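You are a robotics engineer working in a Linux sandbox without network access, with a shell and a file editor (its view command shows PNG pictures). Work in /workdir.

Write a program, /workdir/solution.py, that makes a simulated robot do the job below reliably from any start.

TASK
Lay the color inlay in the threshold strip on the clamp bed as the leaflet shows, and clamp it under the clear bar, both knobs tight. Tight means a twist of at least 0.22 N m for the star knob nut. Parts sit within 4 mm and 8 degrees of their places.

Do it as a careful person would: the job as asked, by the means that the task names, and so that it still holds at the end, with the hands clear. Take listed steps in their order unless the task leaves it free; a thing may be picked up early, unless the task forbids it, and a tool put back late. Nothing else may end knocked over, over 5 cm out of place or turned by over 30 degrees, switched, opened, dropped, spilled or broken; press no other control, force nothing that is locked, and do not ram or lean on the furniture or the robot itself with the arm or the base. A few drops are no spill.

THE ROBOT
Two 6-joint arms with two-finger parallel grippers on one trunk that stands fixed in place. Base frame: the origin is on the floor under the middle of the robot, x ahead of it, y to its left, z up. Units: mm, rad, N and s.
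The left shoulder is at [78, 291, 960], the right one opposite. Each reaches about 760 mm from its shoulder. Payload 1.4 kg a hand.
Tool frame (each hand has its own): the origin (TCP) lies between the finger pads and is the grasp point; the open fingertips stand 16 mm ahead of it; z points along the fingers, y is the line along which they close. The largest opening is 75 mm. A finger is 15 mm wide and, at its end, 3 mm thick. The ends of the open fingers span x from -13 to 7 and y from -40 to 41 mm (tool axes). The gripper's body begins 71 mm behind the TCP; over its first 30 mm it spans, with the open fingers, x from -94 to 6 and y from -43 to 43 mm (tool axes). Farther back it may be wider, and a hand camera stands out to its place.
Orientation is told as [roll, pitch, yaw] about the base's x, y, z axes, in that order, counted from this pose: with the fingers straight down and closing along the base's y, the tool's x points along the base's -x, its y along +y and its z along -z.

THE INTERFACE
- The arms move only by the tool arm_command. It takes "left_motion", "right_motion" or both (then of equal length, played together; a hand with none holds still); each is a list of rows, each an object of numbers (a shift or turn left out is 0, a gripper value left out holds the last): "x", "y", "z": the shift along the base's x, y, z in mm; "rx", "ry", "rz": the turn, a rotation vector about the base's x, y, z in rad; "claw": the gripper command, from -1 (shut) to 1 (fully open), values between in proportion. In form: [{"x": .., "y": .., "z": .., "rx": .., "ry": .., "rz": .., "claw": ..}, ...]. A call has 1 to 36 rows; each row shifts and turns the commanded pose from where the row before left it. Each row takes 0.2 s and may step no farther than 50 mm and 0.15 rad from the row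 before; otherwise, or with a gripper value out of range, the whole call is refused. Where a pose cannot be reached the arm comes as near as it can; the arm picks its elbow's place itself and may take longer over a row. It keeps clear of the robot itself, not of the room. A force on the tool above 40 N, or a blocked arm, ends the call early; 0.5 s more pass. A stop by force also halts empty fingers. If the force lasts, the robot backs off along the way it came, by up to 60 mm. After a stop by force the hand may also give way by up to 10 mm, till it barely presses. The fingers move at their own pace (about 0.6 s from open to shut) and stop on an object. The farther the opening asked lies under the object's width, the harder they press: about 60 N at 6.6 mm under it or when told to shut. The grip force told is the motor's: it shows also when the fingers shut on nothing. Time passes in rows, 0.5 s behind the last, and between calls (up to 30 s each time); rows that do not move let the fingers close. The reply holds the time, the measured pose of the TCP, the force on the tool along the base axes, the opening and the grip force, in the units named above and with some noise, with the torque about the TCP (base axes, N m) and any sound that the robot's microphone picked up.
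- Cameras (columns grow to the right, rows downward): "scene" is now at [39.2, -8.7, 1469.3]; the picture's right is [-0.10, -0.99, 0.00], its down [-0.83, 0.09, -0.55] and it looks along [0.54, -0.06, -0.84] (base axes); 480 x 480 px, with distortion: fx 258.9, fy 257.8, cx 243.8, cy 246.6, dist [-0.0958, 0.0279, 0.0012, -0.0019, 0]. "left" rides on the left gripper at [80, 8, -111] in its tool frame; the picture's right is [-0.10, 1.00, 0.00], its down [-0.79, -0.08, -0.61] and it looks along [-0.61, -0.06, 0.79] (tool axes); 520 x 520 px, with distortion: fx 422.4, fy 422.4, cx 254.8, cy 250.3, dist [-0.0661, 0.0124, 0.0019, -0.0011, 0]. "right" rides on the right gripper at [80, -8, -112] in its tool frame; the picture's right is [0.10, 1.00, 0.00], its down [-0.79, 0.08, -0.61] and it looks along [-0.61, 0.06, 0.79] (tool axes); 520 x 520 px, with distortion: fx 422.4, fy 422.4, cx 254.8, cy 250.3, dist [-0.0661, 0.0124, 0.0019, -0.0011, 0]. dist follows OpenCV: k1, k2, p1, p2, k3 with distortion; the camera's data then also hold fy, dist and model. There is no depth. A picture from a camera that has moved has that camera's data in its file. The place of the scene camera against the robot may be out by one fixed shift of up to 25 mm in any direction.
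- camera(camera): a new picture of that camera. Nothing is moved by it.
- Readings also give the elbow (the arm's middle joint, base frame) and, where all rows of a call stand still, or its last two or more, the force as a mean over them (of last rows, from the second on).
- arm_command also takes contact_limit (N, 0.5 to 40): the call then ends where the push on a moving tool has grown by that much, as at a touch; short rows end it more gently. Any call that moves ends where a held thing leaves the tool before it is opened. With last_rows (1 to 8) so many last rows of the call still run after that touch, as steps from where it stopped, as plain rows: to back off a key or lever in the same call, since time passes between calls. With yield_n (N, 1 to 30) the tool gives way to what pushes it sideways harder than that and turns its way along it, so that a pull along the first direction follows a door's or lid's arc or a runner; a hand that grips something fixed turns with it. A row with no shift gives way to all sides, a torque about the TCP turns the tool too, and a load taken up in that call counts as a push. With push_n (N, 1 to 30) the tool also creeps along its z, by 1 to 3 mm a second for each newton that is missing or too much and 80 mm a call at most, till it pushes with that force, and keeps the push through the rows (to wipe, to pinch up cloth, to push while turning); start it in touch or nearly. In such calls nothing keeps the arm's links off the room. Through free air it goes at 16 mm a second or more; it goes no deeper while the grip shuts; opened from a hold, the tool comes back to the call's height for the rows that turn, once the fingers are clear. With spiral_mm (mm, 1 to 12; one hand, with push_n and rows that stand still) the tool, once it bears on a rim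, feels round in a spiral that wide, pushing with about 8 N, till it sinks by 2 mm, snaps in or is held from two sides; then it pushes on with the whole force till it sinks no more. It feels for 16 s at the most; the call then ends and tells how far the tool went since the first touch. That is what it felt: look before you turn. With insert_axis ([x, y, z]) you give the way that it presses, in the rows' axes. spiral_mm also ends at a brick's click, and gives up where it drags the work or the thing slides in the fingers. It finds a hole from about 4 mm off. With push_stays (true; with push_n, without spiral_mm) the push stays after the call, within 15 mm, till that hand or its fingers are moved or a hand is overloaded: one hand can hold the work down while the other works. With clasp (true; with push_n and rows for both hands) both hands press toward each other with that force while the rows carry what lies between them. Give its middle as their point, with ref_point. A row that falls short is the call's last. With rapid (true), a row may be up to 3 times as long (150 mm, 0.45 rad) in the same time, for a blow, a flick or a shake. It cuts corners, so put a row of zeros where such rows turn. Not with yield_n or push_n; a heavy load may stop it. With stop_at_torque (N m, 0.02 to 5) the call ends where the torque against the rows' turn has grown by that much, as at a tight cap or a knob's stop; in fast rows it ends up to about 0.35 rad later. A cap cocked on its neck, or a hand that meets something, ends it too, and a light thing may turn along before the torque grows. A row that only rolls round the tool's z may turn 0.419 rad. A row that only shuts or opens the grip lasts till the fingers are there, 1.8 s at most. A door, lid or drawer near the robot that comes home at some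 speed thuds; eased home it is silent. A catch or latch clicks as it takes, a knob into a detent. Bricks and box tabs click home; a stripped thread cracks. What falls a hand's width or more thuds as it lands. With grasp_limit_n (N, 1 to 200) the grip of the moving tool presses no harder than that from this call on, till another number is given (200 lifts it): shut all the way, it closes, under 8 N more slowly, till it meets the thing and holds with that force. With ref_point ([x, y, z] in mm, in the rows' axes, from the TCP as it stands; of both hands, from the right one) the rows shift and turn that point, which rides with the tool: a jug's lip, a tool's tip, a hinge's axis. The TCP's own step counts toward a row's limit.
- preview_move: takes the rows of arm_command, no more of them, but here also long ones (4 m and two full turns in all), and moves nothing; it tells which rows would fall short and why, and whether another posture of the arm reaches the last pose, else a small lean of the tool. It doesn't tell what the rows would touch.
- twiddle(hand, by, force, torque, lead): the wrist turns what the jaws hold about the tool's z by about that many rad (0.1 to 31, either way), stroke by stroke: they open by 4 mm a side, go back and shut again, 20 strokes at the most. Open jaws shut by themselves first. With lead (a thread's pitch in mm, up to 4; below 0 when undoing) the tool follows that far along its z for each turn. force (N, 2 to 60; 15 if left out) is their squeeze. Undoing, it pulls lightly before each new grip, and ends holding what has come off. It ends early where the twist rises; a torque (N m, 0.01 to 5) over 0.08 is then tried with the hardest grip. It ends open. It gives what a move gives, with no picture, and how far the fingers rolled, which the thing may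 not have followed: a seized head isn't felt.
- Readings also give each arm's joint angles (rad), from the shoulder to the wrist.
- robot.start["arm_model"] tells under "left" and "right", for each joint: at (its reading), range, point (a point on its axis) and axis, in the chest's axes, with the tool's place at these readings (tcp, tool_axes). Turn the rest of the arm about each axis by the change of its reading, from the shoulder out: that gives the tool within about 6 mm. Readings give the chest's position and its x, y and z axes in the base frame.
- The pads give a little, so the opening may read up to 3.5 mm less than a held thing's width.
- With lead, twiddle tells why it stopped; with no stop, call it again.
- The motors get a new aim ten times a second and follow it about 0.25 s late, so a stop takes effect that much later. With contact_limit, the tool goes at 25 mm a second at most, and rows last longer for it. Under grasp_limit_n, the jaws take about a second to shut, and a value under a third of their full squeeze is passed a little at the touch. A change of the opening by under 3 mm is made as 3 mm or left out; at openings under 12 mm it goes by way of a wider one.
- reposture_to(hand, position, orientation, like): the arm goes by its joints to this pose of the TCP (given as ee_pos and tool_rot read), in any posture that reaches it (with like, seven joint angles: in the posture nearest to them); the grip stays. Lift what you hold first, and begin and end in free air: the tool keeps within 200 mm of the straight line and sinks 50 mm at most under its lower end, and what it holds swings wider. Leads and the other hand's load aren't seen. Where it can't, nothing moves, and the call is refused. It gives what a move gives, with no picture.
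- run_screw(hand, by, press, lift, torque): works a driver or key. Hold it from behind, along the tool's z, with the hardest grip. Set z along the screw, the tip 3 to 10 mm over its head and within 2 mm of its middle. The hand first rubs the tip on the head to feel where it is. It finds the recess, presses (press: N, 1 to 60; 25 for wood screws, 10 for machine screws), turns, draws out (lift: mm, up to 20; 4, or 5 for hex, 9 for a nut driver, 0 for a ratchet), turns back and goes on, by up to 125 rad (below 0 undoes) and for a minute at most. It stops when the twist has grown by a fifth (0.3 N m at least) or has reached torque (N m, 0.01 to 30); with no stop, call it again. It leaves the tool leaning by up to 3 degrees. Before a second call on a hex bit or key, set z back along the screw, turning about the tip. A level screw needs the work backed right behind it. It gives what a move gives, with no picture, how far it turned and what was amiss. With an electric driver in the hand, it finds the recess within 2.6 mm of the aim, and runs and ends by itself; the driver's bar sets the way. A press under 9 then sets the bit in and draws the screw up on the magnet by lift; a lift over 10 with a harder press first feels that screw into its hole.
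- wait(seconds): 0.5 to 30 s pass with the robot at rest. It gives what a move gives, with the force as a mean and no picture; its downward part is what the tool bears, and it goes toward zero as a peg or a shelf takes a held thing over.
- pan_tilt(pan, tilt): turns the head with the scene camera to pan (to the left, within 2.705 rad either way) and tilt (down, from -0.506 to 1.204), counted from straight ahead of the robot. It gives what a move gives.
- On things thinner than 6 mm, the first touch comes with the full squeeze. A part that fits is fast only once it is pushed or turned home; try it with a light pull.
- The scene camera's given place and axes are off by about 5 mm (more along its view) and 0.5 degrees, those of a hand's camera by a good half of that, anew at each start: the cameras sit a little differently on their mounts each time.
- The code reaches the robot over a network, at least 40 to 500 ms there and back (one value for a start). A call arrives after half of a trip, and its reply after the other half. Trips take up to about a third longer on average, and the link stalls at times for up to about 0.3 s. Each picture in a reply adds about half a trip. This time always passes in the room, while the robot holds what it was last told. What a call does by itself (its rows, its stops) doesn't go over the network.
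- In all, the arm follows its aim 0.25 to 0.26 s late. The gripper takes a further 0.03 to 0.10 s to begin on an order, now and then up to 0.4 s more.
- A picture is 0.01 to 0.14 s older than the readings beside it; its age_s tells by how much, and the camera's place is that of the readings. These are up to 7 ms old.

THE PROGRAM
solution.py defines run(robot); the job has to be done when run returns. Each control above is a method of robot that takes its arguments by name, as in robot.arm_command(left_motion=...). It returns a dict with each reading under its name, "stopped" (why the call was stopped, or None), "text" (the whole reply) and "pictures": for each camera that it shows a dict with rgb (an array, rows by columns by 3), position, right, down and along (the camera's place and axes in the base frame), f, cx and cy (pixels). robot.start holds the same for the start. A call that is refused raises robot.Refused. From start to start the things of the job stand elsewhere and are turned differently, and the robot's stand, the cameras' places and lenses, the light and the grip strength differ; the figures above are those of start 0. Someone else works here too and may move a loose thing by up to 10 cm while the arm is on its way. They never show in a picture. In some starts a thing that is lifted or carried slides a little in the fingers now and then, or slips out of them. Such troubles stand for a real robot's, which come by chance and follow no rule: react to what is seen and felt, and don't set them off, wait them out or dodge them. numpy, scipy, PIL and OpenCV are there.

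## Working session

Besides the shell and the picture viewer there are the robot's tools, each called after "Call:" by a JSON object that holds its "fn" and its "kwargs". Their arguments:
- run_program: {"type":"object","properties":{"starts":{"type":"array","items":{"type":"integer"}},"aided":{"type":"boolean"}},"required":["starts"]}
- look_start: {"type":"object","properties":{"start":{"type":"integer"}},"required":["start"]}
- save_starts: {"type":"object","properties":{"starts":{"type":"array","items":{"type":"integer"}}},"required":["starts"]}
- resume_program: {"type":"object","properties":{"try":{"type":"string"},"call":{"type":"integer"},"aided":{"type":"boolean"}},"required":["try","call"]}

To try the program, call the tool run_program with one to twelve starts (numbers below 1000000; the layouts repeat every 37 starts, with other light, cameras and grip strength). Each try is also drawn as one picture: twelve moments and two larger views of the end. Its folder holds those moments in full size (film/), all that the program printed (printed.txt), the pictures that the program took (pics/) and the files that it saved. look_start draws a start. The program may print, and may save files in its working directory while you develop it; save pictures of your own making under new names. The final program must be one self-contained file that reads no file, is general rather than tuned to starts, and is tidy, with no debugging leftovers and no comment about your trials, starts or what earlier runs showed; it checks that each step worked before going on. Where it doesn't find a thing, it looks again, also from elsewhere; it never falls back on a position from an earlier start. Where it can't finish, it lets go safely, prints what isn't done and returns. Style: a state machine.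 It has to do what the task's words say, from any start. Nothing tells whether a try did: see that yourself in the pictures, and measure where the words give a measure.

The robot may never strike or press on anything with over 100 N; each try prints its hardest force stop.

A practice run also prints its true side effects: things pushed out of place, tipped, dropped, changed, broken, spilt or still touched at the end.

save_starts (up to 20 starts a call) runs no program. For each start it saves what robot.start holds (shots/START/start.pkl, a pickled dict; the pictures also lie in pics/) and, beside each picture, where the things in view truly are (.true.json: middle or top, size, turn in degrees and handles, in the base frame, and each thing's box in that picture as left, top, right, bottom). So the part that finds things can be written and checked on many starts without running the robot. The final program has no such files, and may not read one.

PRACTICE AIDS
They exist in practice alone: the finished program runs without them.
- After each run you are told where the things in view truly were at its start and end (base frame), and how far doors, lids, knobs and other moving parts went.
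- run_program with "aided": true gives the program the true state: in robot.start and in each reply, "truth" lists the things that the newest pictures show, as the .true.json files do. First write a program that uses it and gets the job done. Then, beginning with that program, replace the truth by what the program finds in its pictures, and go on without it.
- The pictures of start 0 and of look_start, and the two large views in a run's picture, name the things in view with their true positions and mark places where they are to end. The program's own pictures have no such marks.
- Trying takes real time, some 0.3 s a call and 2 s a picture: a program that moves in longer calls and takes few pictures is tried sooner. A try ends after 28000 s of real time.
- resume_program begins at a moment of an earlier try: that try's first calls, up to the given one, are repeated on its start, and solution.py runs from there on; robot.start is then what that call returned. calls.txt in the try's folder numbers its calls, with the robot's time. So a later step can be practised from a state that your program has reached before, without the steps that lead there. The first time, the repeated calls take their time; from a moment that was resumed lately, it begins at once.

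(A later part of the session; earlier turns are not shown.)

View /tmp/m0.png

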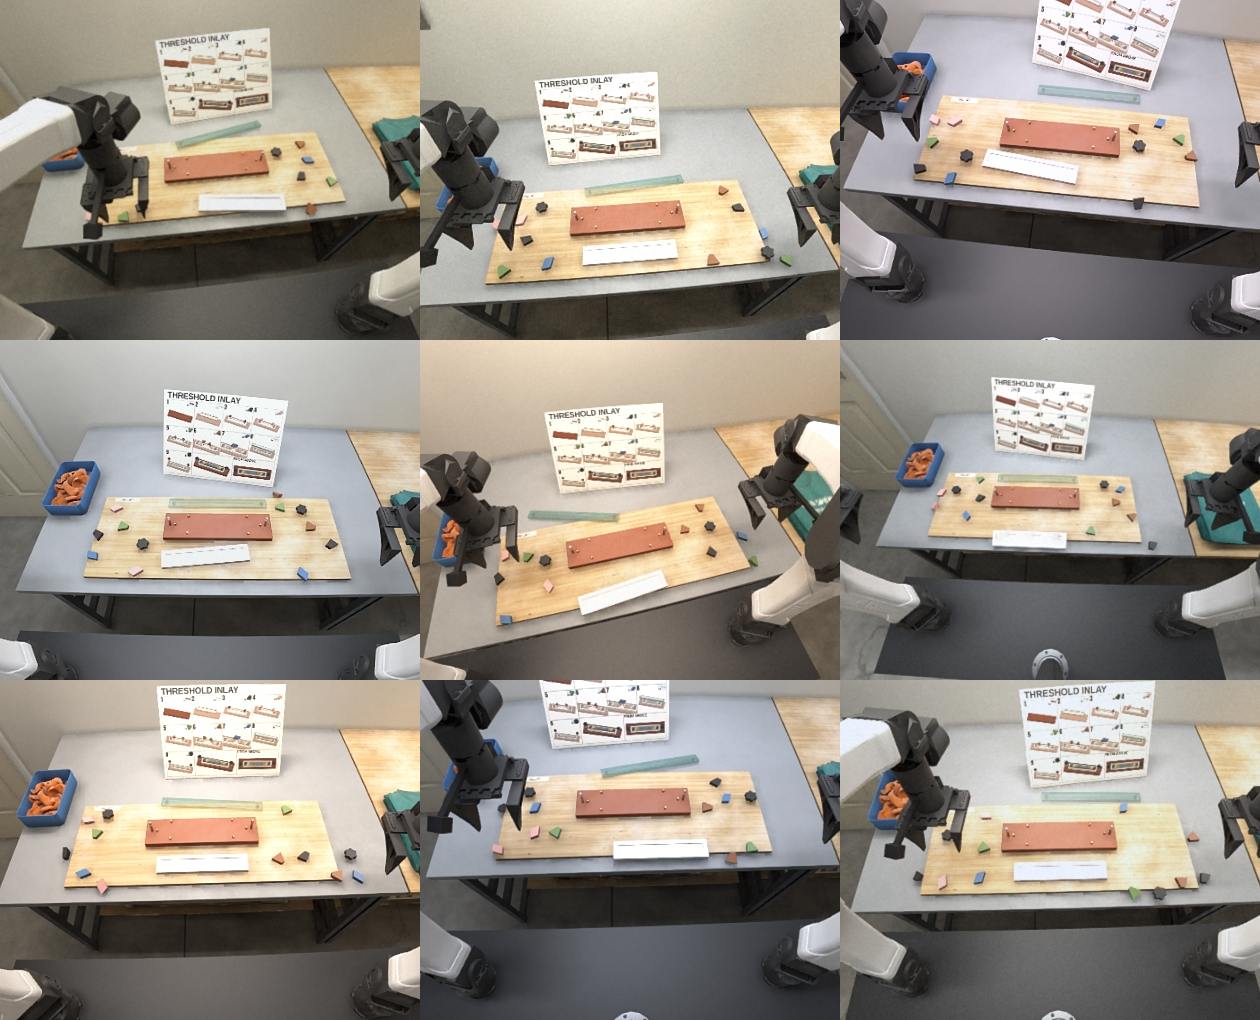

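```bash
mkdir -p /workdir/dev; cd /workdir; cat > dev/base.py <<'EOF'
import numpy as np, time
from scipy.spatial.transform import Rotation as Rot
R0=np.diag([-1.,1.,-1.])
def rpy2R(r): return Rot.from_euler('xyz',r).as_matrix()@R0
def R2rpy(R): return Rot.from_matrix(R@R0.T).as_euler('xyz')
class A:
    def __init__(s,robot):
        s.r=robot; s.last=robot.start
    def pose(s,h): return np.array(s.last[h+'_ee_pos'],float), rpy2R(s.last[h+'_tool_rot'])
    def rows(s,dp,dr,step=45,rstep=0.14,claw=None,hold=0):
        n=int(max(1,np.ceil(np.linalg.norm(dp)/step),np.ceil(np.linalg.norm(dr)/rstep)))
        row=dict(zip('x y z rx ry rz'.split(),map(float,np.r_[dp,dr]/n)))
        if claw is not None: row['claw']=claw
        return [dict(row) for _ in range(n)]+[{'x':0}]*hold
    def rel(s,h,dp,dr=(0,0,0),step=45,claw=None,hold=0,**kw):
        s.last=s.r.arm_command(**{h+'_motion':s.rows(np.array(dp,float),np.array(dr,float),step,claw=claw,hold=hold)},**kw)
        return s.last
    def go(s,h,p,rpy,step=45,claw=None,hold=0,**kw):
        p0,Rc=s.pose(h)
        dr=Rot.from_matrix(rpy2R(rpy)@Rc.T).as_rotvec()
        s.rel(h,np.array(p)-p0,dr,step,claw,hold,**kw)
        p1,R1=s.pose(h)
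        print(h,'go',np.round(p,1),np.round(rpy,3),'err',np.round(p1-p,1),np.round(np.degrees(Rot.from_matrix(R1@rpy2R(rpy).T).as_rotvec()),2),'t',s.last['t'],s.last['stopped'],s.last[h+'_wrist_force'],list(s.last.get('pictures',{})))
EOF
cat dev/base.py > solution.py; cat >> solution.py <<'EOF'
def run(robot):
    a=A(robot)
    print(robot.start.get('truth'))
    print([m for m in dir(robot) if not m.startswith('_')])
    a.go('left',[450,100,1000],[0,-0.6,0]); print(a.last['text'])
    r=robot.camera(camera='left'); print(r['text'])
    a.go('left',[600,0,950],[0,-0.8,0]); robot.camera(camera='left')
    a.go('left',[680,20,950],[0,-0.9,0]); robot.camera(camera='left')
    a.go('left',[680,-80,950],[0,-0.9,0]); robot.camera(camera='left')
    a.go('left',[680,-80,880],[0,-0.9,0]); robot.camera(camera='left')
    a.go('left',[680,20,880],[0,-0.9,0]); robot.camera(camera='left')
    a.go('left',[520,100,900],[0,0,0]); robot.camera(camera='left')
    a.go('left',[520,100,850],[0,0,0]); robot.camera(camera='left')
    a.go('left',[410,100,830],[0,0,0]); robot.camera(camera='left')
    for i in range(4):
        a.rel('left',[0,0,0]); print(a.pose('left')[0])
    for i in range(6):
        a.rel('left',[1,0,0]); print(a.pose('left')[0])
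    for i in range(6):
        a.rel('left',[0,1,0]); print(a.pose('left')[0])
    for i in range(6):
        a.rel('left',[0,0,1]); print(a.pose('left')[0])
    print(robot.preview_move(left_motion=[{'x':400}]))
EOF
```

```text
(no output)
```

Call:
{"fn": "run_program", "kwargs": {"starts": [3], "aided": true}}

```text
start 3: the program ran to its end; ended at 39 s after 41 calls; force stops 0; side effects: none; picture: runs/003_start3/film.png
truly, at the start (base frame, mm): grooved threshold strip middle [412.0, 17.0, 758.0], turned -84.0 degrees; blue inlay piece middle [410.0, 364.0, 758.0], turned 11.0 degrees; blue inlay piece middle [355.0, -270.0, 758.0], turned 155.0 degrees; brown inlay piece middle [663.0, -234.0, 754.0], turned 70.0 degrees; brown inlay piece middle [521.0, -328.0, 758.0], turned 164.0 degrees; green inlay piece middle [603.0, -234.0, 758.0], turned -179.0 degrees; green inlay piece middle [518.0, 287.0, 758.0], turned -10.0 degrees; pink inlay piece middle [360.0, 221.0, 758.0], turned -121.0 degrees; pink inlay piece middle [593.0, 329.0, 758.0], turned -125.0 degrees; black inlay piece middle [483.0, 369.0, 758.0], turned -24.0 degrees; black inlay piece middle [453.0, -382.0, 758.0], turned 48.0 degrees; clear pressure bar middle [617.0, -20.0, 758.0], turned -90.0 degrees; star knob nut middle [447.0, 211.0, 763.0], turned 169.0 degrees; star knob nut middle [587.0, -305.0, 763.0], turned -172.0 degrees
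truly, at the end (base frame, mm): grooved threshold strip middle [412.0, 17.0, 758.0], turned -84.0 degrees; blue inlay piece middle [355.0, -270.0, 758.0], turned 155.0 degrees; brown inlay piece middle [663.0, -234.0, 754.0], turned 70.0 degrees; brown inlay piece middle [521.0, -328.0, 758.0], turned 164.0 degrees; green inlay piece middle [603.0, -234.0, 758.0], turned -179.0 degrees; green inlay piece middle [518.0, 287.0, 758.0], turned -10.0 degrees; pink inlay piece middle [360.0, 221.0, 758.0], turned -121.0 degrees; pink inlay piece middle [593.0, 329.0, 758.0], turned -125.0 degrees; black inlay piece middle [453.0, -382.0, 758.0], turned 48.0 degrees; clear pressure bar middle [617.0, -20.0, 758.0], turned -90.0 degrees; star knob nut middle [447.0, 211.0, 763.0], turned 169.0 degrees; star knob nut middle [587.0, -305.0, 763.0], turned -172.0 degrees; inlay parts board middle [497.0, -20.0, 746.0], turned -90.0 degrees; inlay clamp bed middle [517.0, -20.0, 782.0], turned -90.0 degrees; inlay leaflet middle [837.0, -33.0, 873.0], turned -99.0 degrees
 its end (1 is at the shoulder); short by 314.0 mm and 0.0 rad; no clear posture reaches the last pose from here)', 'truth': [{'name': 'grooved threshold strip', 'centre': [412.0, 17.0, 758.0], 'size': [264.0, 56.0, 13.0], 'yaw': -84.0, 'tilt': 0, 'foot_top_z': [752.0, 765.0]}, {'name': 'blue inlay piece', 'centre': [410.0, 364.0, 758.0], 'size': [36.0, 30.0, 13.0], 'yaw': 11.0, 'tilt': 0, 'foot_top_z': [752.0, 765.0]}, {'name': 'blue inlay piece', 'centre': [355.0, -270.0, 758.0], 'size': [36.0, 30.0, 13.0], 'yaw': 155.0, 'tilt': 0, 'foot_top_z': [752.0, 765.0]}, {'name': 'brown inlay piece', 'centre': [663.0, -234.0, 754.0], 'size': [36.0, 30.0, 13.0], 'yaw': 70.0, 'tilt': 37, 'foot_top_z': [740.0, 768.0]},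 {'name': 'brown inlay piece', 'centre': [521.0, -328.0, 758.0], 'size': [36.0, 30.0, 13.0], 'yaw': 164.0, 'tilt': 0, 'foot_top_z': [752.0, 765.0]}, {'name': 'green inlay piece', 'centre': [603.0, -234.0, 758.0], 'size': [36.0, 30.0, 13.0], 'yaw': -179.0, 'tilt': 0, 'foot_top_z': [752.0, 765.0]}, {'name': 'green inlay piece', 'centre': [518.0, 287.0, 758.0], 'size': [36.0, 30.0, 13.0], 'yaw': -10.0, 'tilt': 0, 'foot_top_z': [752.0, 765.0]}, {'name': 'pink inlay piece', 'centre': [360.0, 221.0, 758.0], 'size': [36.0, 30.0, 13.0], 'yaw': -121.0, 'tilt': 0, 'foot_top_z': [752.0, 765.0]}, {'name': 'pink inlay piece', 'centre': [593.0, 329.0, 758.0], 'size': [36.0, 30.0, 13.0], 'yaw': -125.0, 'tilt': 0, 'foot_top_z': [752.0, 765.0]}, {'name': 'black inlay piece', 'centre': [483.0, 369.0, 758.0], 'size': [30.0, 30.0, 13.0], 'yaw': -24.0, 'tilt': 0, 'foot_top_z': [752.0, 765.0]}, {'name': 'black inlay piece', 'centre': [453.0, -382.0, 758.0], 'size': [30.0, 30.0, 13.0], 'yaw': 48.0, 'tilt': 0, 'foot_top_z': [752.0, 765.0]}, {'name': 'clear pressure bar', 'centre': [617.0, -20.0, 758.0], 'size': [336.0, 34.0, 12.0], 'yaw': -90.0, 'tilt': 0, 'foot_top_z': [752.0, 764.0]}, {'name': 'star knob nut', 'centre': [447.0, 211.0, 763.0], 'size': [39.0, 35.0, 23.0], 'yaw': 169.0, 'tilt': 0, 'foot_top_z': [752.0, 775.0]}, {'name': 'star knob nut', 'centre': [587.0, -305.0, 763.0], 'size': [39.0, 35.0, 23.0], 'yaw': -172.0, 'tilt': 0, 'foot_top_z': [752.0, 775.0]}, {'name': 'inlay parts board', 'centre': [497.0, -20.0, 746.0], 'size': [800.0, 310.0, 12.0], 'yaw': -90.0, 'tilt': 0, 'foot_top_z': [740.0, 752.0]}, {'name': 'inlay clamp bed', 'centre': [517.0, -20.0, 782.0], 'size': [344.0, 96.0, 61.0], 'yaw': -90.0, 'tilt': 0, 'foot_top_z': [752.0, 813.0]}], 'pictures': {}}
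```

```bash
cd /workdir/runs/003_start3; ls . pics film; cut -c1-400 printed.txt; cat calls.txt | cut -c1-200 | head -20
```

```text
.:
calls.txt
film
film.png
pics
printed.txt
solution.py

film:
00_0s.png
01_5s.png
02_5s.png
03_11s.png
04_16s.png
05_22s.png
06_22s.png
07_28s.png
08_33s.png
09_39s.png
10_39s.png
11_39s.png

pics:
000_left.json
000_left.png
000_right.json
000_right.png
000_scene.json
000_scene.png
002_left.json
002_left.png
005_left.json
005_left.png
007_left.json
007_left.png
009_left.json
009_left.png
011_left.json
011_left.png
014_left.json
014_left.png
016_left.json
016_left.png
018_left.json
018_left.png
021_left.json
021_left.png
[{'name': 'grooved threshold strip', 'centre': [412.0, 17.0, 758.0], 'size': [264.0, 56.0, 13.0], 'yaw': -84.0, 'tilt': 0, 'foot_top_z': [752.0, 765.0]}, {'name': 'blue inlay piece', 'centre': [410.0, 364.0, 758.0], 'size': [36.0, 30.0, 13.0], 'yaw': 11.0, 'tilt': 0, 'foot_top_z': [752.0, 765.0]}, {'name': 'blue inlay piece', 'centre': [355.0, -270.0, 758.0], 'size': [36.0, 30.0, 13.0], 'yaw': 155
['Refused', 'start']
left go [ 450  100 1000] [ 0.  -0.6  0. ] err [-0.9 -0.7  1.2] [ 0.    0.06 -0.11] t 2.9 None [-4.6, 2.5, -2.2] []
t: 2.9
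left_ee_pos: [449.1, 99.3, 1001.2]
left_tool_rot: [0.0, -0.599, -0.002]
left_wrist_force: [-4.6, 2.5, -2.2]
left_moment: [0.04, 0.05, -0.01]
left_grip_width: 75.0
left_finger_force: 0.0
left_joint angles: [0.545, 0.302, 0.0, 1.449, 0.862, 1.866, 0.463]
left_elbow: [144.0, 249.0, 1212.1]
right_ee_pos: [289.3, -419.1, 971.9]
right_tool_rot: [-0.016, 0.005, -0.004]
right_wrist_force: [-0.2, -0.3, 0.9]
right_moment: [0.02, -0.02, 0.0]
right_grip_width: 75.0
right_finger_force: 0.0
right_joint angles: [-0.403, 0.098, 0.0, 1.756, 1.286, 1.587, -0.4]
right_elbow: [102.3, -317.9, 1223.0]
left joints allow a turn about the tool's z of: [2.618, -1.571]
chest position: [0.2, -0.1, 960.0]
chest axes: [[1.0, 0.0, 0.0], [0.0, 1.0, 0.0], [0.0, 0.0, 1.0]]
head pan, tilt: [0.009, 0.974]
taken
left go [600   0 950] [ 0.  -0.8  0. ] err [ 0.3 -1.5 -2.5] [ 0.    0.34 -0.52] t 5.1 None [-3.7, 3.8, -1.3] []
left go [680  20 950] [ 0.  -0.9  0. ] err [-65.  -15.2   4.4] [-0.28  4.18  0.1 ] t 6.5 None [-2.0, 0.7, 0.1] []
left go [680 -80 950] [ 0.  -0.9  0. ] err [-64.2  85.3   3.4] [-0.36  4.18  0.18] t 7.8 None [-0.1, 0.2, 0.3] []
left go [680 -80 880] [ 0.  -0.9  0. ] err [-64.1  86.7  69.2] [-0.3   4.7   0.67] t 9.3 None [0.1, 0.8, 0.9] []
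left go [680  20 880] [ 0.  -0.9  0. ] err [-21.5 -10.   35.9] [-0.67 -0.75 -0.46] t 11.1 None [-0.7, -0.8, -0.3] []
left go [520 100 900] [0 0 0] err [125.7 -84.9   7.8] [ -0.43 -48.13  -0.97] t 12.4 None [-2.7, 1.1, 0.6] []
left go [520 100 850] [0 0 0] err [113.6 -74.8  39.3] [  0.41 -43.32  -0.71] t 13.9 None [2.7, -1.8, -0.8] []
left go [410 100 830] [0 0 0] err [-0.9  1.2  3.9] [-0.    0.11  0.11] t 16.3 None [2.0, -2.0, 0.4] []
[409.1 101.1 833.7]
[409.1 101.1 833.7]
[409.1 101.1 833.7]
[409.  101.2 833.7]
[409.2 102.4 833.7]
[411.  101.7 834.5]
[414.  101.  837.2]
[414.5 101.2 837.2]
[415.8 101.2 836.5]
[417.4 100.7 836.6]
[418.6 101.8 836.6]
[418.1 102.5 836.7]
[417.1 103.3 835.6]
[415.9 105.4 834.4]
[414.7 106.7 833.4]
[415.8 108.4 833.5]
[414.9 108.1 834.2]
[415.6 108.1 833.7]
[416.4 108.2 834.8]
[415.7 107.9 834.8]
[415.7 108.9 835.8]
[414.6 107.2 836.2]
{'stopped': None, 'text': 'left hand would fall short: row 1 (row 1: joint 4 at its end (1 is at the shoulder); short by 314.0 mm and 0.0 rad; no clear posture reaches the last pose from here)', 'left hand would fall short': 'row 1 (row 1: joint 4 at its end (1 is at the shoulder); short by 314.0 mm and 0.0 rad; no clear posture reaches the last pose from here)', 'truth': [{'name': 'grooved thresh
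1 2.9 s arm_command
2 3.1 s camera
3 5.1 s arm_command
4 5.3 s camera
5 6.5 s arm_command
6 6.7 s camera
7 7.8 s arm_command
8 8.1 s camera
9 9.3 s arm_command
10 9.5 s camera
11 11.1 s arm_command
12 11.3 s camera
13 12.4 s arm_command
14 12.7 s camera
15 13.9 s arm_command
16 14.2 s camera
17 16.3 s arm_command
18 16.6 s camera
19 17.7 s arm_command
20 18.7 s arm_command
```

View /workdir/runs/003_start3/film.png

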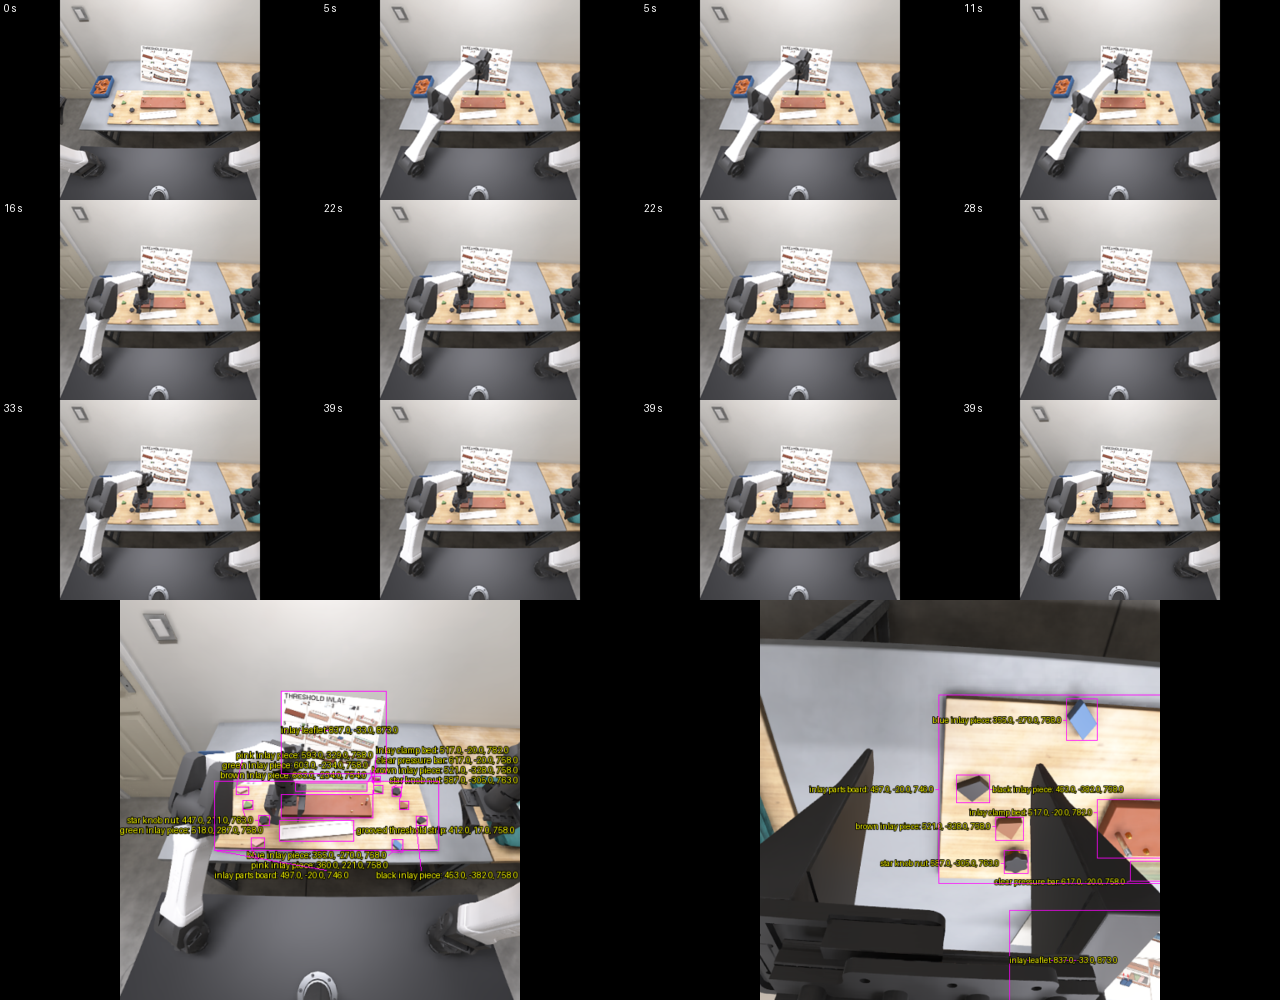

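```bash
cd /workdir/runs/003_start3/pics; python3 -c "
import cv2,numpy as np
ims=[cv2.imread(f'{s:03d}_left.png')[::-1,::-1] for s in [2,5,7,11,14,21]]
cv2.imwrite('/tmp/m.png',np.vstack([np.hstack(ims[:3]),np.hstack(ims[3:])]))
"
```

```text
(no output)
```

View /tmp/m.png

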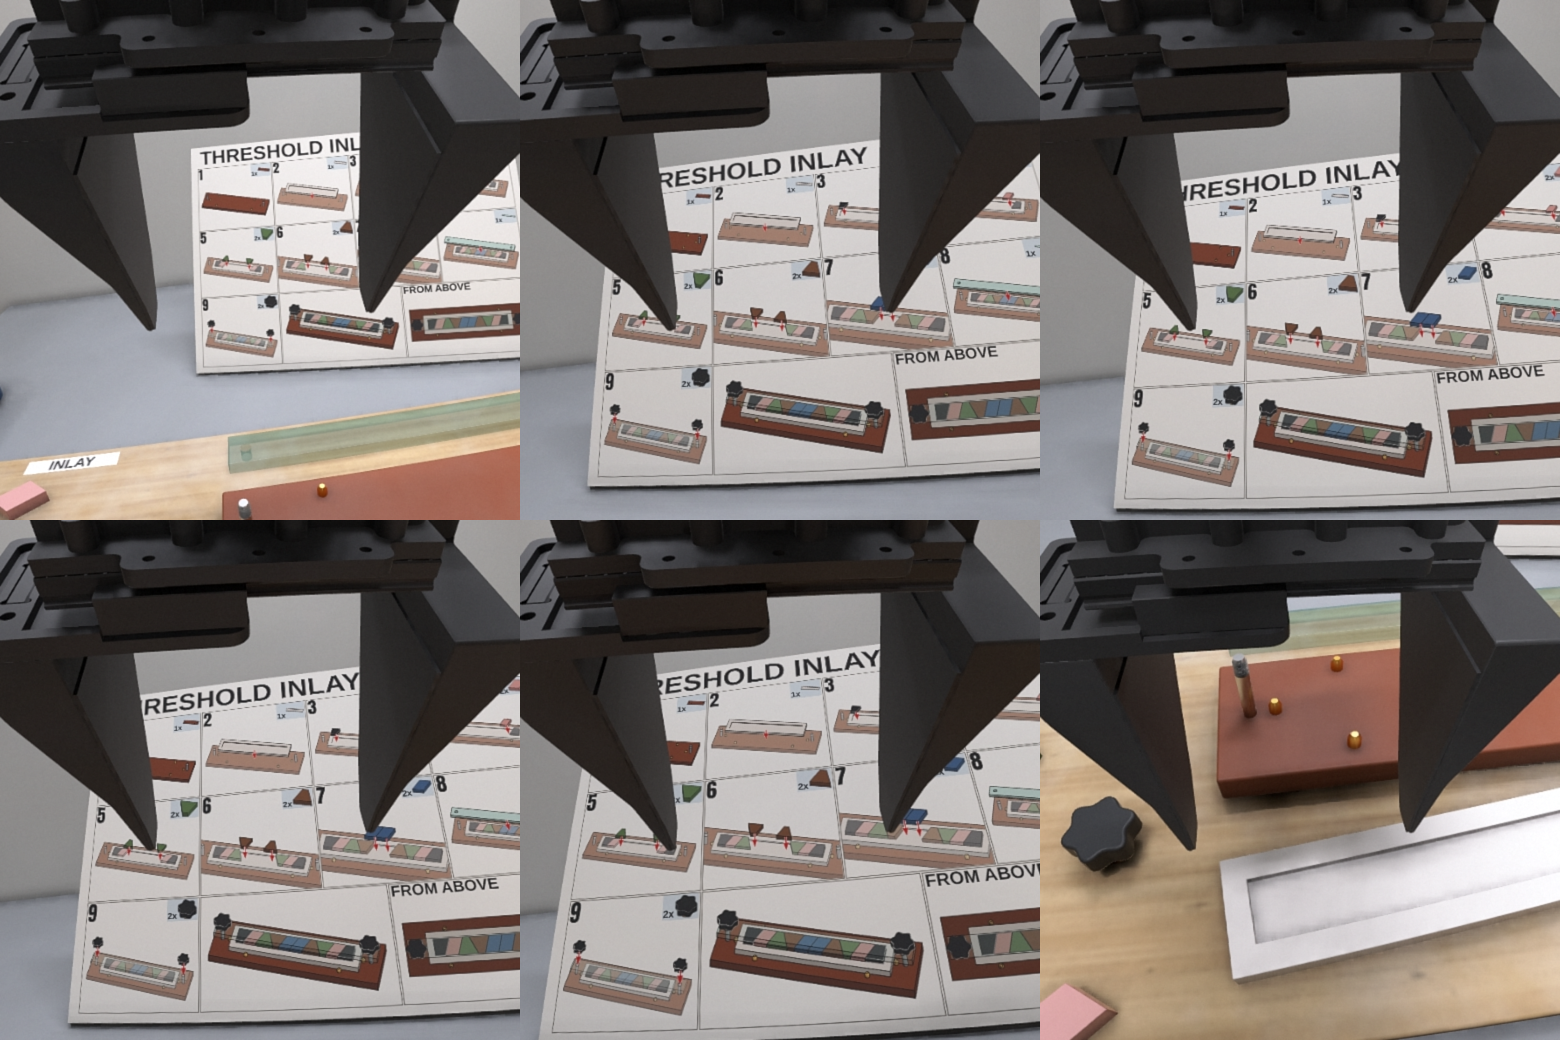

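```bash
cd /workdir; cat > dev/kin.py <<'EOF'
import numpy as np
from scipy.spatial.transform import Rotation as Rot
from scipy.optimize import least_squares
R0=np.diag([-1.,1.,-1.])
def rpy2R(r): return Rot.from_euler('xyz',r).as_matrix()@R0
class Kin:
    def __init__(s,start,h):
        m=start['arm_model'][h]
        s.at=np.array(m['at']); s.rng=np.array(m['range']); s.pt=np.array(m['point']); s.ax=np.array(m['axis'])
        s.tcp=np.array(m['tcp']); s.R=np.array(m['tool_axes']).T
        s.chest=np.array(start['chest position'])
        s.idx=[0,1,3,4,5,6]
    def fk(s,q):
        R=np.eye(3); t=np.zeros(3)
        for i in s.idx:
            Ri=Rot.from_rotvec(s.ax[i]*(q[i]-s.at[i])).as_matrix()
            t=R@(s.pt[i]-Ri@s.pt[i])+t; R=R@Ri
        return R@s.tcp+t+s.chest, R@s.R
    def ik(s,p,R,q0=None):
        q0=s.at.copy() if q0 is None else np.array(q0,float)
        def f(x):
            q=q0.copy(); q[s.idx]=x
            pp,RR=s.fk(q)
            return np.r_[pp-p,200*Rot.from_matrix(RR@R.T).as_rotvec()]
        lo,hi=s.rng[s.idx].T
        r=least_squares(f,np.clip(q0[s.idx],lo+1e-3,hi-1e-3),bounds=(lo,hi))
        q=q0.copy(); q[s.idx]=r.x
        return q,np.linalg.norm(r.fun)
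EOF
cat > /tmp/t.py <<'EOF'
import sys; sys.path.insert(0,'/workdir/dev')
from kin import *
import pickle
st=pickle.load(open('/workdir/shots/3/start.pkl','rb'))
k=Kin(st,'left')
print(k.fk([0.545, 0.302, 0.0, 1.449, 0.862, 1.866, 0.463]))
q=np.zeros(7); q[5]=np.pi/2; q[3]=np.pi/2; q[4]=np.pi/2
print(k.fk(q))
for z in [760,830,900]:
  for pitch in [0,-0.2,-0.4,-0.6,-0.9,-1.2]:
    out=[]
    for x in range(150,900,10):
        q,e=k.ik(np.array([x,300,z]),rpy2R([0,pitch,0]))
        if e<1: out.append(x)
    print(z,pitch,out[0],out[-1])
for x in [250,300,400,500,600]:
    print(x,k.ik(np.array([x,300,760]),rpy2R([0,0,0])))
EOF
python3 /tmp/t.py; for s in 0 1 2 3; do python3 -c "
import pickle
d=pickle.load(open('shots/$s/start.pkl','rb'));print(d['arm_model']['left']['point'][0],d['arm_model']['right']['point'][0],d['chest position'])"; done
```

```text
(array([ 449.04486008,   98.77483456, 1001.06691362]), array([[-8.26130898e-01,  1.81244396e-03,  5.63499549e-01],
       [ 1.13657023e-03,  1.00002209e+00, -1.42456321e-03],
       [-5.63502172e-01, -4.95065726e-04, -8.26159651e-01]]))
(array([ 281.21366789,  299.90469407, 1043.70514457]), array([[-1.00001412e+00,  1.20106024e-04,  8.85687771e-05],
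       [ 3.83530999e-05,  1.00002385e+00, -2.94762131e-05],
       [-1.05317286e-04, -3.51849848e-05, -1.00003676e+00]]))
760 0 150 550
760 -0.2 160 600
760 -0.4 210 640
760 -0.6 260 690
760 -0.9 330 750
760 -1.2 460 800
830 0 150 540
830 -0.2 150 580
830 -0.4 150 630
830 -0.6 160 680
830 -0.9 310 750
830 -1.2 380 800
900 0 150 510
900 -0.2 150 560
900 -0.4 150 610
900 -0.6 150 670
900 -0.9 210 740
900 -1.2 340 800
250 (array([-3.99755047e-04,  2.97411935e-01,  0.00000000e+00,  2.51272277e+00,
        3.31554891e-01,  1.57082867e+00, -3.20517461e-04]), np.float64(5.104737134915579e-13))
300 (array([-3.29076538e-04,  4.29078298e-01,  0.00000000e+00,  2.29599883e+00,
        4.16612467e-01,  1.57082867e+00, -2.49841550e-04]), np.float64(2.8709651687255534e-13))
400 (array([-2.42968303e-04,  7.00184875e-01,  0.00000000e+00,  1.80591685e+00,
        6.35587868e-01,  1.57082866e+00, -1.63736481e-04]), np.float64(2.4205473448009093e-13))
500 (array([-1.92457932e-04,  1.04803606e+00,  0.00000000e+00,  1.13383755e+00,
        9.59815982e-01,  1.57082866e+00, -1.13227967e-04]), np.float64(2.923618449634462e-13))
600 (array([-1.57948742e-04,  1.48855649e+00,  0.00000000e+00,  2.40381651e-01,
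        1.29157492e+00,  1.57083029e+00, -7.98580371e-05]), np.float64(31.449064639634553))
[60.0, 300.0, -40.9] [60.0, -300.0, -40.9] [0.0, -0.0, 960.0]
[60.0, 300.0, -40.9] [60.0, -300.0, -40.9] [-0.2, -0.1, 960.1]
[60.0, 300.0, -40.9] [60.0, -300.0, -40.9] [-0.0, 0.1, 960.2]
[60.0, 300.0, -40.9] [60.0, -300.0, -40.9] [0.2, -0.1, 960.0]
```

```bash
cd /workdir; python3 -c "
import cv2,numpy as np,pickle
out=[]
for s in [3,4,5,6,8,9,10,11,12,13,14,15]:
    im=cv2.imread(f'shots/{s}/pics/000_scene.png')
    p=pickle.load(open(f'shots/{s}/start.pkl','rb'))['pictures']['scene']
    import json
    th=json.load(open(f'shots/{s}/pics/000_scene.true.json'))['things']
    bx={3:(517,-20),5:(517,80),6:(567,30)}.get(s)
    for t in th:
        if 'bed' in t['name']: bx=t['centre'][:2]
    P=np.array([bx[0]+320,bx[1],873.])-p['position']
    u=p['cx']+p['f']*P@p['right']/(P@p['along']); v=p['cy']+p['f']*P@p['down']/(P@p['along'])
    c=cv2.getRectSubPix(im,(160,130),(u,v)); out.append(cv2.resize(c,None,fx=2.5,fy=2.5,interpolation=cv2.INTER_CUBIC))
cv2.imwrite('/tmp/m.png',np.vstack([np.hstack(out[i*4:i*4+4]) for i in range(3)]))
"
cat dev/base.py > solution.py; cat >> solution.py <<'EOF'
def run(robot):
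    a=A(robot)
    def cam(h): 
        r=robot.camera(camera=h); print([ (t['name'],t['centre'],t['size'],t['yaw'],t['tilt']) for t in r['truth'] if 'leaf' in t['name']])
    a.go('right',[500,-200,950],[0,-0.6,0]); cam('right')
    a.go('right',[620,-190,850],[0,-0.6,0]); cam('right')
    a.go('right',[640,-190,820],[0,-0.55,0]); cam('right')
    a.go('right',[640,-140,820],[0,-0.55,0]); cam('right')
    a.go('right',[640,-70,830],[0,-0.6,0.1]); cam('right')
    a.go('right',[660,-170,900],[0,-0.7,0.]); cam('right')
    a.go('right',[450,-220,900],[0,0,0]); cam('right')
    a.go('right',[420,-200,850],[0,0.5,0]); cam('right')
    a.go('right',[420,-70,850],[0,0.2,0]); cam('right')
    a.go('right',[420,-200,850],[0,0.,0]); 
    a.go('right',[420,-200,850],[0,0.,1.57]); cam('right')
    a.go('right',[420,-200,850],[0,0.,1.57],claw=0); cam('right')
    a.go('right',[420,-200,850],[0,0.,1.57],claw=-1,hold=4); cam('right')
    a.go('right',[420,-200,850],[0,0.,0],claw=1,hold=4)
    a.go('right',[360,-360,800],[0,0.3,0]); cam('right')
    a.go('right',[440,-360,800],[0,0.3,0]); cam('right')
    a.go('right',[380,-390,785],[0,-0.4,0]); cam('right')
    a.go('right',[380,-390,850],[0,0,0])
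    a.go('right',[290,-140,800],[0,0.5,0]); cam('right')
    a.go('right',[290,-80,800],[0,0.5,0]); cam('right')
EOF
```

```text
(no output)
```

View /tmp/m.png

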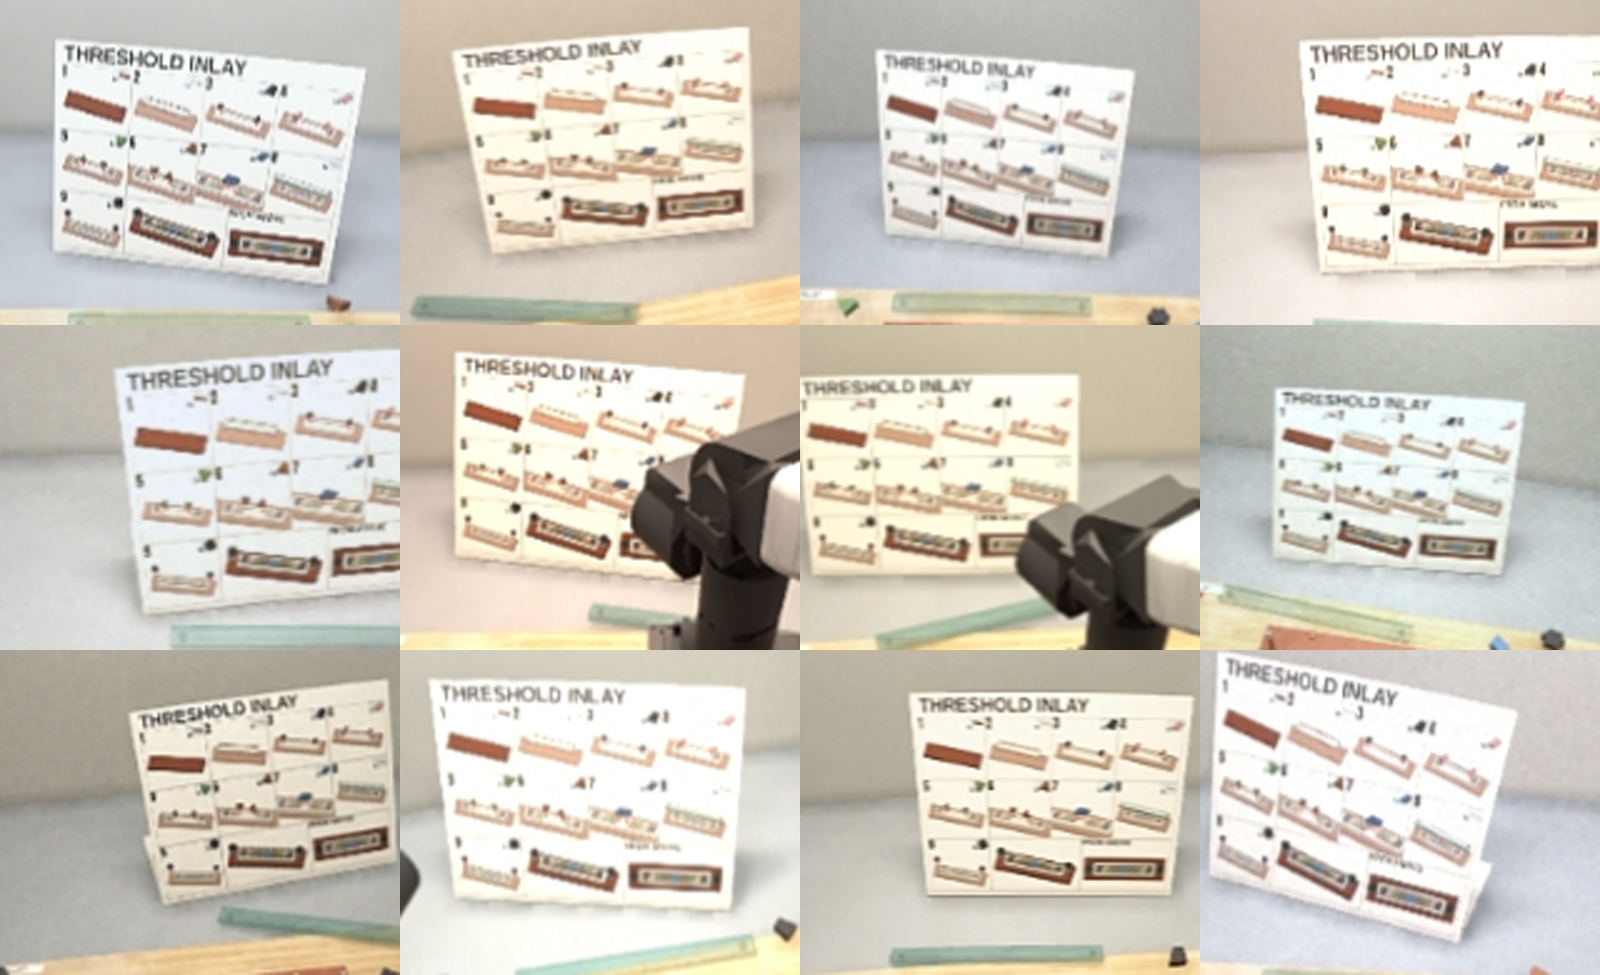

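Call:
{"fn": "run_program", "kwargs": {"starts": [4], "aided": true}}

```text
start 4: the program ran to its end; ended at 37 s after 37 calls; force stops 0; side effects: none; picture: runs/004_start4/film.png
truly, at the start (base frame, mm): grooved threshold strip middle [258.0, -49.0, 758.0], turned 96.0 degrees; blue inlay piece middle [252.0, 296.0, 758.0], turned 8.0 degrees; blue inlay piece middle [358.0, -499.0, 746.0], turned -15.0 degrees; brown inlay piece middle [425.0, -305.0, 758.0], turned 155.0 degrees; brown inlay piece middle [503.0, -394.0, 758.0], turned 75.0 degrees; green inlay piece middle [263.0, -491.0, 750.0], turned 44.0 degrees; green inlay piece middle [442.0, 234.0, 758.0], turned -112.0 degrees; pink inlay piece middle [466.0, 305.0, 758.0], turned 112.0 degrees; pink inlay piece middle [327.0, 169.0, 758.0], turned -36.0 degrees; black inlay piece middle [386.0, 326.0, 758.0], turned -52.0 degrees; black inlay piece middle [322.0, -363.0, 758.0], turned 138.0 degrees; clear pressure bar middle [578.0, 71.0, 755.0], turned 72.0 degrees; star knob nut middle [412.0, 173.0, 763.0], turned -76.0 degrees; star knob nut middle [413.0, -391.0, 763.0], turned -113.0 degrees; inlay clamp bed middle [417.0, -70.0, 782.0], turned -90.0 degrees; inlay parts board middle [397.0, -70.0, 746.0], turned -90.0 degrees
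truly, at the end (base frame, mm): grooved threshold strip middle [258.0, -49.0, 758.0], turned 96.0 degrees; blue inlay piece middle [252.0, 296.0, 758.0], turned 8.0 degrees; blue inlay piece middle [358.0, -499.0, 746.0], turned -15.0 degrees; green inlay piece middle [263.0, -491.0, 750.0], turned 44.0 degrees; green inlay piece middle [442.0, 234.0, 758.0], turned -112.0 degrees; pink inlay piece middle [466.0, 305.0, 758.0], turned 112.0 degrees; pink inlay piece middle [327.0, 169.0, 758.0], turned -36.0 degrees; black inlay piece middle [386.0, 326.0, 758.0], turned -52.0 degrees; clear pressure bar middle [578.0, 71.0, 755.0], turned 72.0 degrees; star knob nut middle [412.0, 173.0, 763.0], turned -76.0 degrees; inlay parts board middle [397.0, -70.0, 746.0], turned -90.0 degrees; inlay clamp bed middle [417.0, -70.0, 782.0], turned -90.0 degrees; towel middle [583.0, 455.0, 763.0], its own corners [[664.0, 477.0, 761.0], [506.0, 523.0, 745.0], [493.0, 442.0, 745.0], [663.0, 393.0, 779.0]], 23% lying open; towel tub middle [582.0, 458.0, 770.0], turned -90.0 degrees
23 -0.27] t 3.9 None [-6.9, -1.4, -0.2] []
[('inlay leaflet', [784.0, -108.0, 873.0], [420.0, 193.0, 265.0], -96.0, 0)]
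right go [ 640 -190  820] [ 0.   -0.55  0.  ] err [1.2 0.  0.5] [ 0.1  -0.17 -0.05] t 5.3 None [-7.6, -2.6, -0.2] []
[('inlay leaflet', [784.0, -108.0, 873.0], [420.0, 193.0, 265.0], -96.0, 0)]
right go [ 640 -140  820] [ 0.   -0.55  0.  ] err [-0.8 -0.2  0.3] [ 0.34 -0.29  0.44] t 6.6 None [-3.0, -1.6, -1.5] []
[('inlay leaflet', [784.0, -108.0, 873.0], [420.0, 193.0, 265.0], -96.0, 0)]
right go [640 -70 830] [ 0.  -0.6  0.1] err [ 0.4 -8.  -1.7] [-0.2   0.15 -1.16] t 7.9 None [-3.5, -0.9, 1.7] []
[('inlay leaflet', [784.0, -108.0, 873.0], [420.0, 193.0, 265.0], -96.0, 0)]
right go [ 660 -170  900] [ 0.  -0.7  0. ] err [-2.3 -1.6 -7.1] [-0.27  0.8   0.07] t 9.5 None [7.9, 2.6, 0.2] []
[('inlay leaflet', [784.0, -108.0, 873.0], [420.0, 193.0, 265.0], -96.0, 0)]
right go [ 450 -220  900] [0 0 0] err [1.2 1.2 1.3] [-0.17 -0.23  0.11] t 11.6 None [-5.0, -0.5, -1.4] []
[]
right go [ 420 -200  850] [0.  0.5 0. ] err [ 14.7 -10.9  26.6] [-1.000e-02 -1.346e+01 -1.100e-01] t 13.1 None [1.1, 0.4, 0.3] []
[]
right go [420 -70 850] [0.  0.2 0. ] err [-1.9  1.2  0.6] [ 0.51 -0.17  0.41] t 14.8 None [-4.9, -3.7, -0.2] []
[]
right go [ 420 -200  850] [0. 0. 0.] err [ 0.1  2.  -2.7] [ 0.06  0.52 -0.8 ] t 16.4 None [4.4, 0.5, -0.8] []
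right go [ 420 -200  850] [0.   0.   1.57] err [-0.2 -1.5 -2.5] [-0.23  0.29  0.11] t 19.4 None [1.0, 0.8, 0.0] []
[]
right go [ 420 -200  850] [0.   0.   1.57] err [ 0.  -0.9  0.2] [0.11 0.11 0.23] t 20.6 None [0.0, 0.1, -0.7] []
[]
right go [ 420 -200  850] [0.   0.   1.57] err [ 0.4 -0.1  0.8] [ 0.11 -0.11  0.23] t 22.5 None [0.1, -0.3, 0.0] []
[]
right go [ 420 -200  850] [0. 0. 0.] err [0.2 1.7 1.5] [-0.29 -0.06  0.11] t 26.6 None [0.0, 0.5, -0.8] []
right go [ 360 -360  800] [0.  0.3 0. ] err [ 1.4  1.5 -0.3] [-0.  -0.8 -0.4] t 28.3 None [0.5, 0.5, 0.4] []
[]
right go [ 440 -360  800] [0.  0.3 0. ] err [ 1.  -2.7  2.6] [-0.27  0.23 -0.03] t 29.6 None [-5.0, 0.5, 0.7] []
[]
right go [ 380 -390  785] [ 0.  -0.4  0. ] err [-1.5  0.4 -4. ] [0.16 0.74 0.07] t 31.8 None [2.6, -0.9, -0.8] []
[]
right go [ 380 -390  850] [0 0 0] err [-0.2  0.1  3.2] [-0.17 -0.23  0.11] t 33.3 None [-0.3, 0.4, -2.0] []
right go [ 290 -140  800] [0.  0.5 0. ] err [1.9 0.4 0.9] [ 0.15 -0.4   0.49] t 35.4 None [-3.8, -2.7, 1.2] []
[]
right go [290 -80 800] [0.  0.5 0. ] err [-2.1  0.6 -0.7] [-0.2  -0.06 -0.29] t 36.8 None [-3.8, -1.4, 0.6] []
[]
```

```bash
cd /workdir/runs/004_start4/pics; ls *right.png; python3 -c "
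import cv2,numpy as np,glob
f=sorted(glob.glob('*_right.png'))[1:]
ims=[cv2.imread(s)[::-1,::-1] for s in f]
cv2.imwrite('/tmp/m.png',np.vstack([np.hstack(ims[1:4]),np.hstack(ims[4:7])]))
cv2.imwrite('/tmp/m2.png',np.vstack([np.hstack(ims[7:10]),np.hstack(ims[10:13]),np.hstack(ims[13:16])]))
"
```

```text
000_right.png
002_right.png
004_right.png
007_right.png
009_right.png
011_right.png
013_right.png
016_right.png
018_right.png
020_right.png
024_right.png
026_right.png
028_right.png
032_right.png
034_right.png
037_right.png
040_right.png
042_right.png
```

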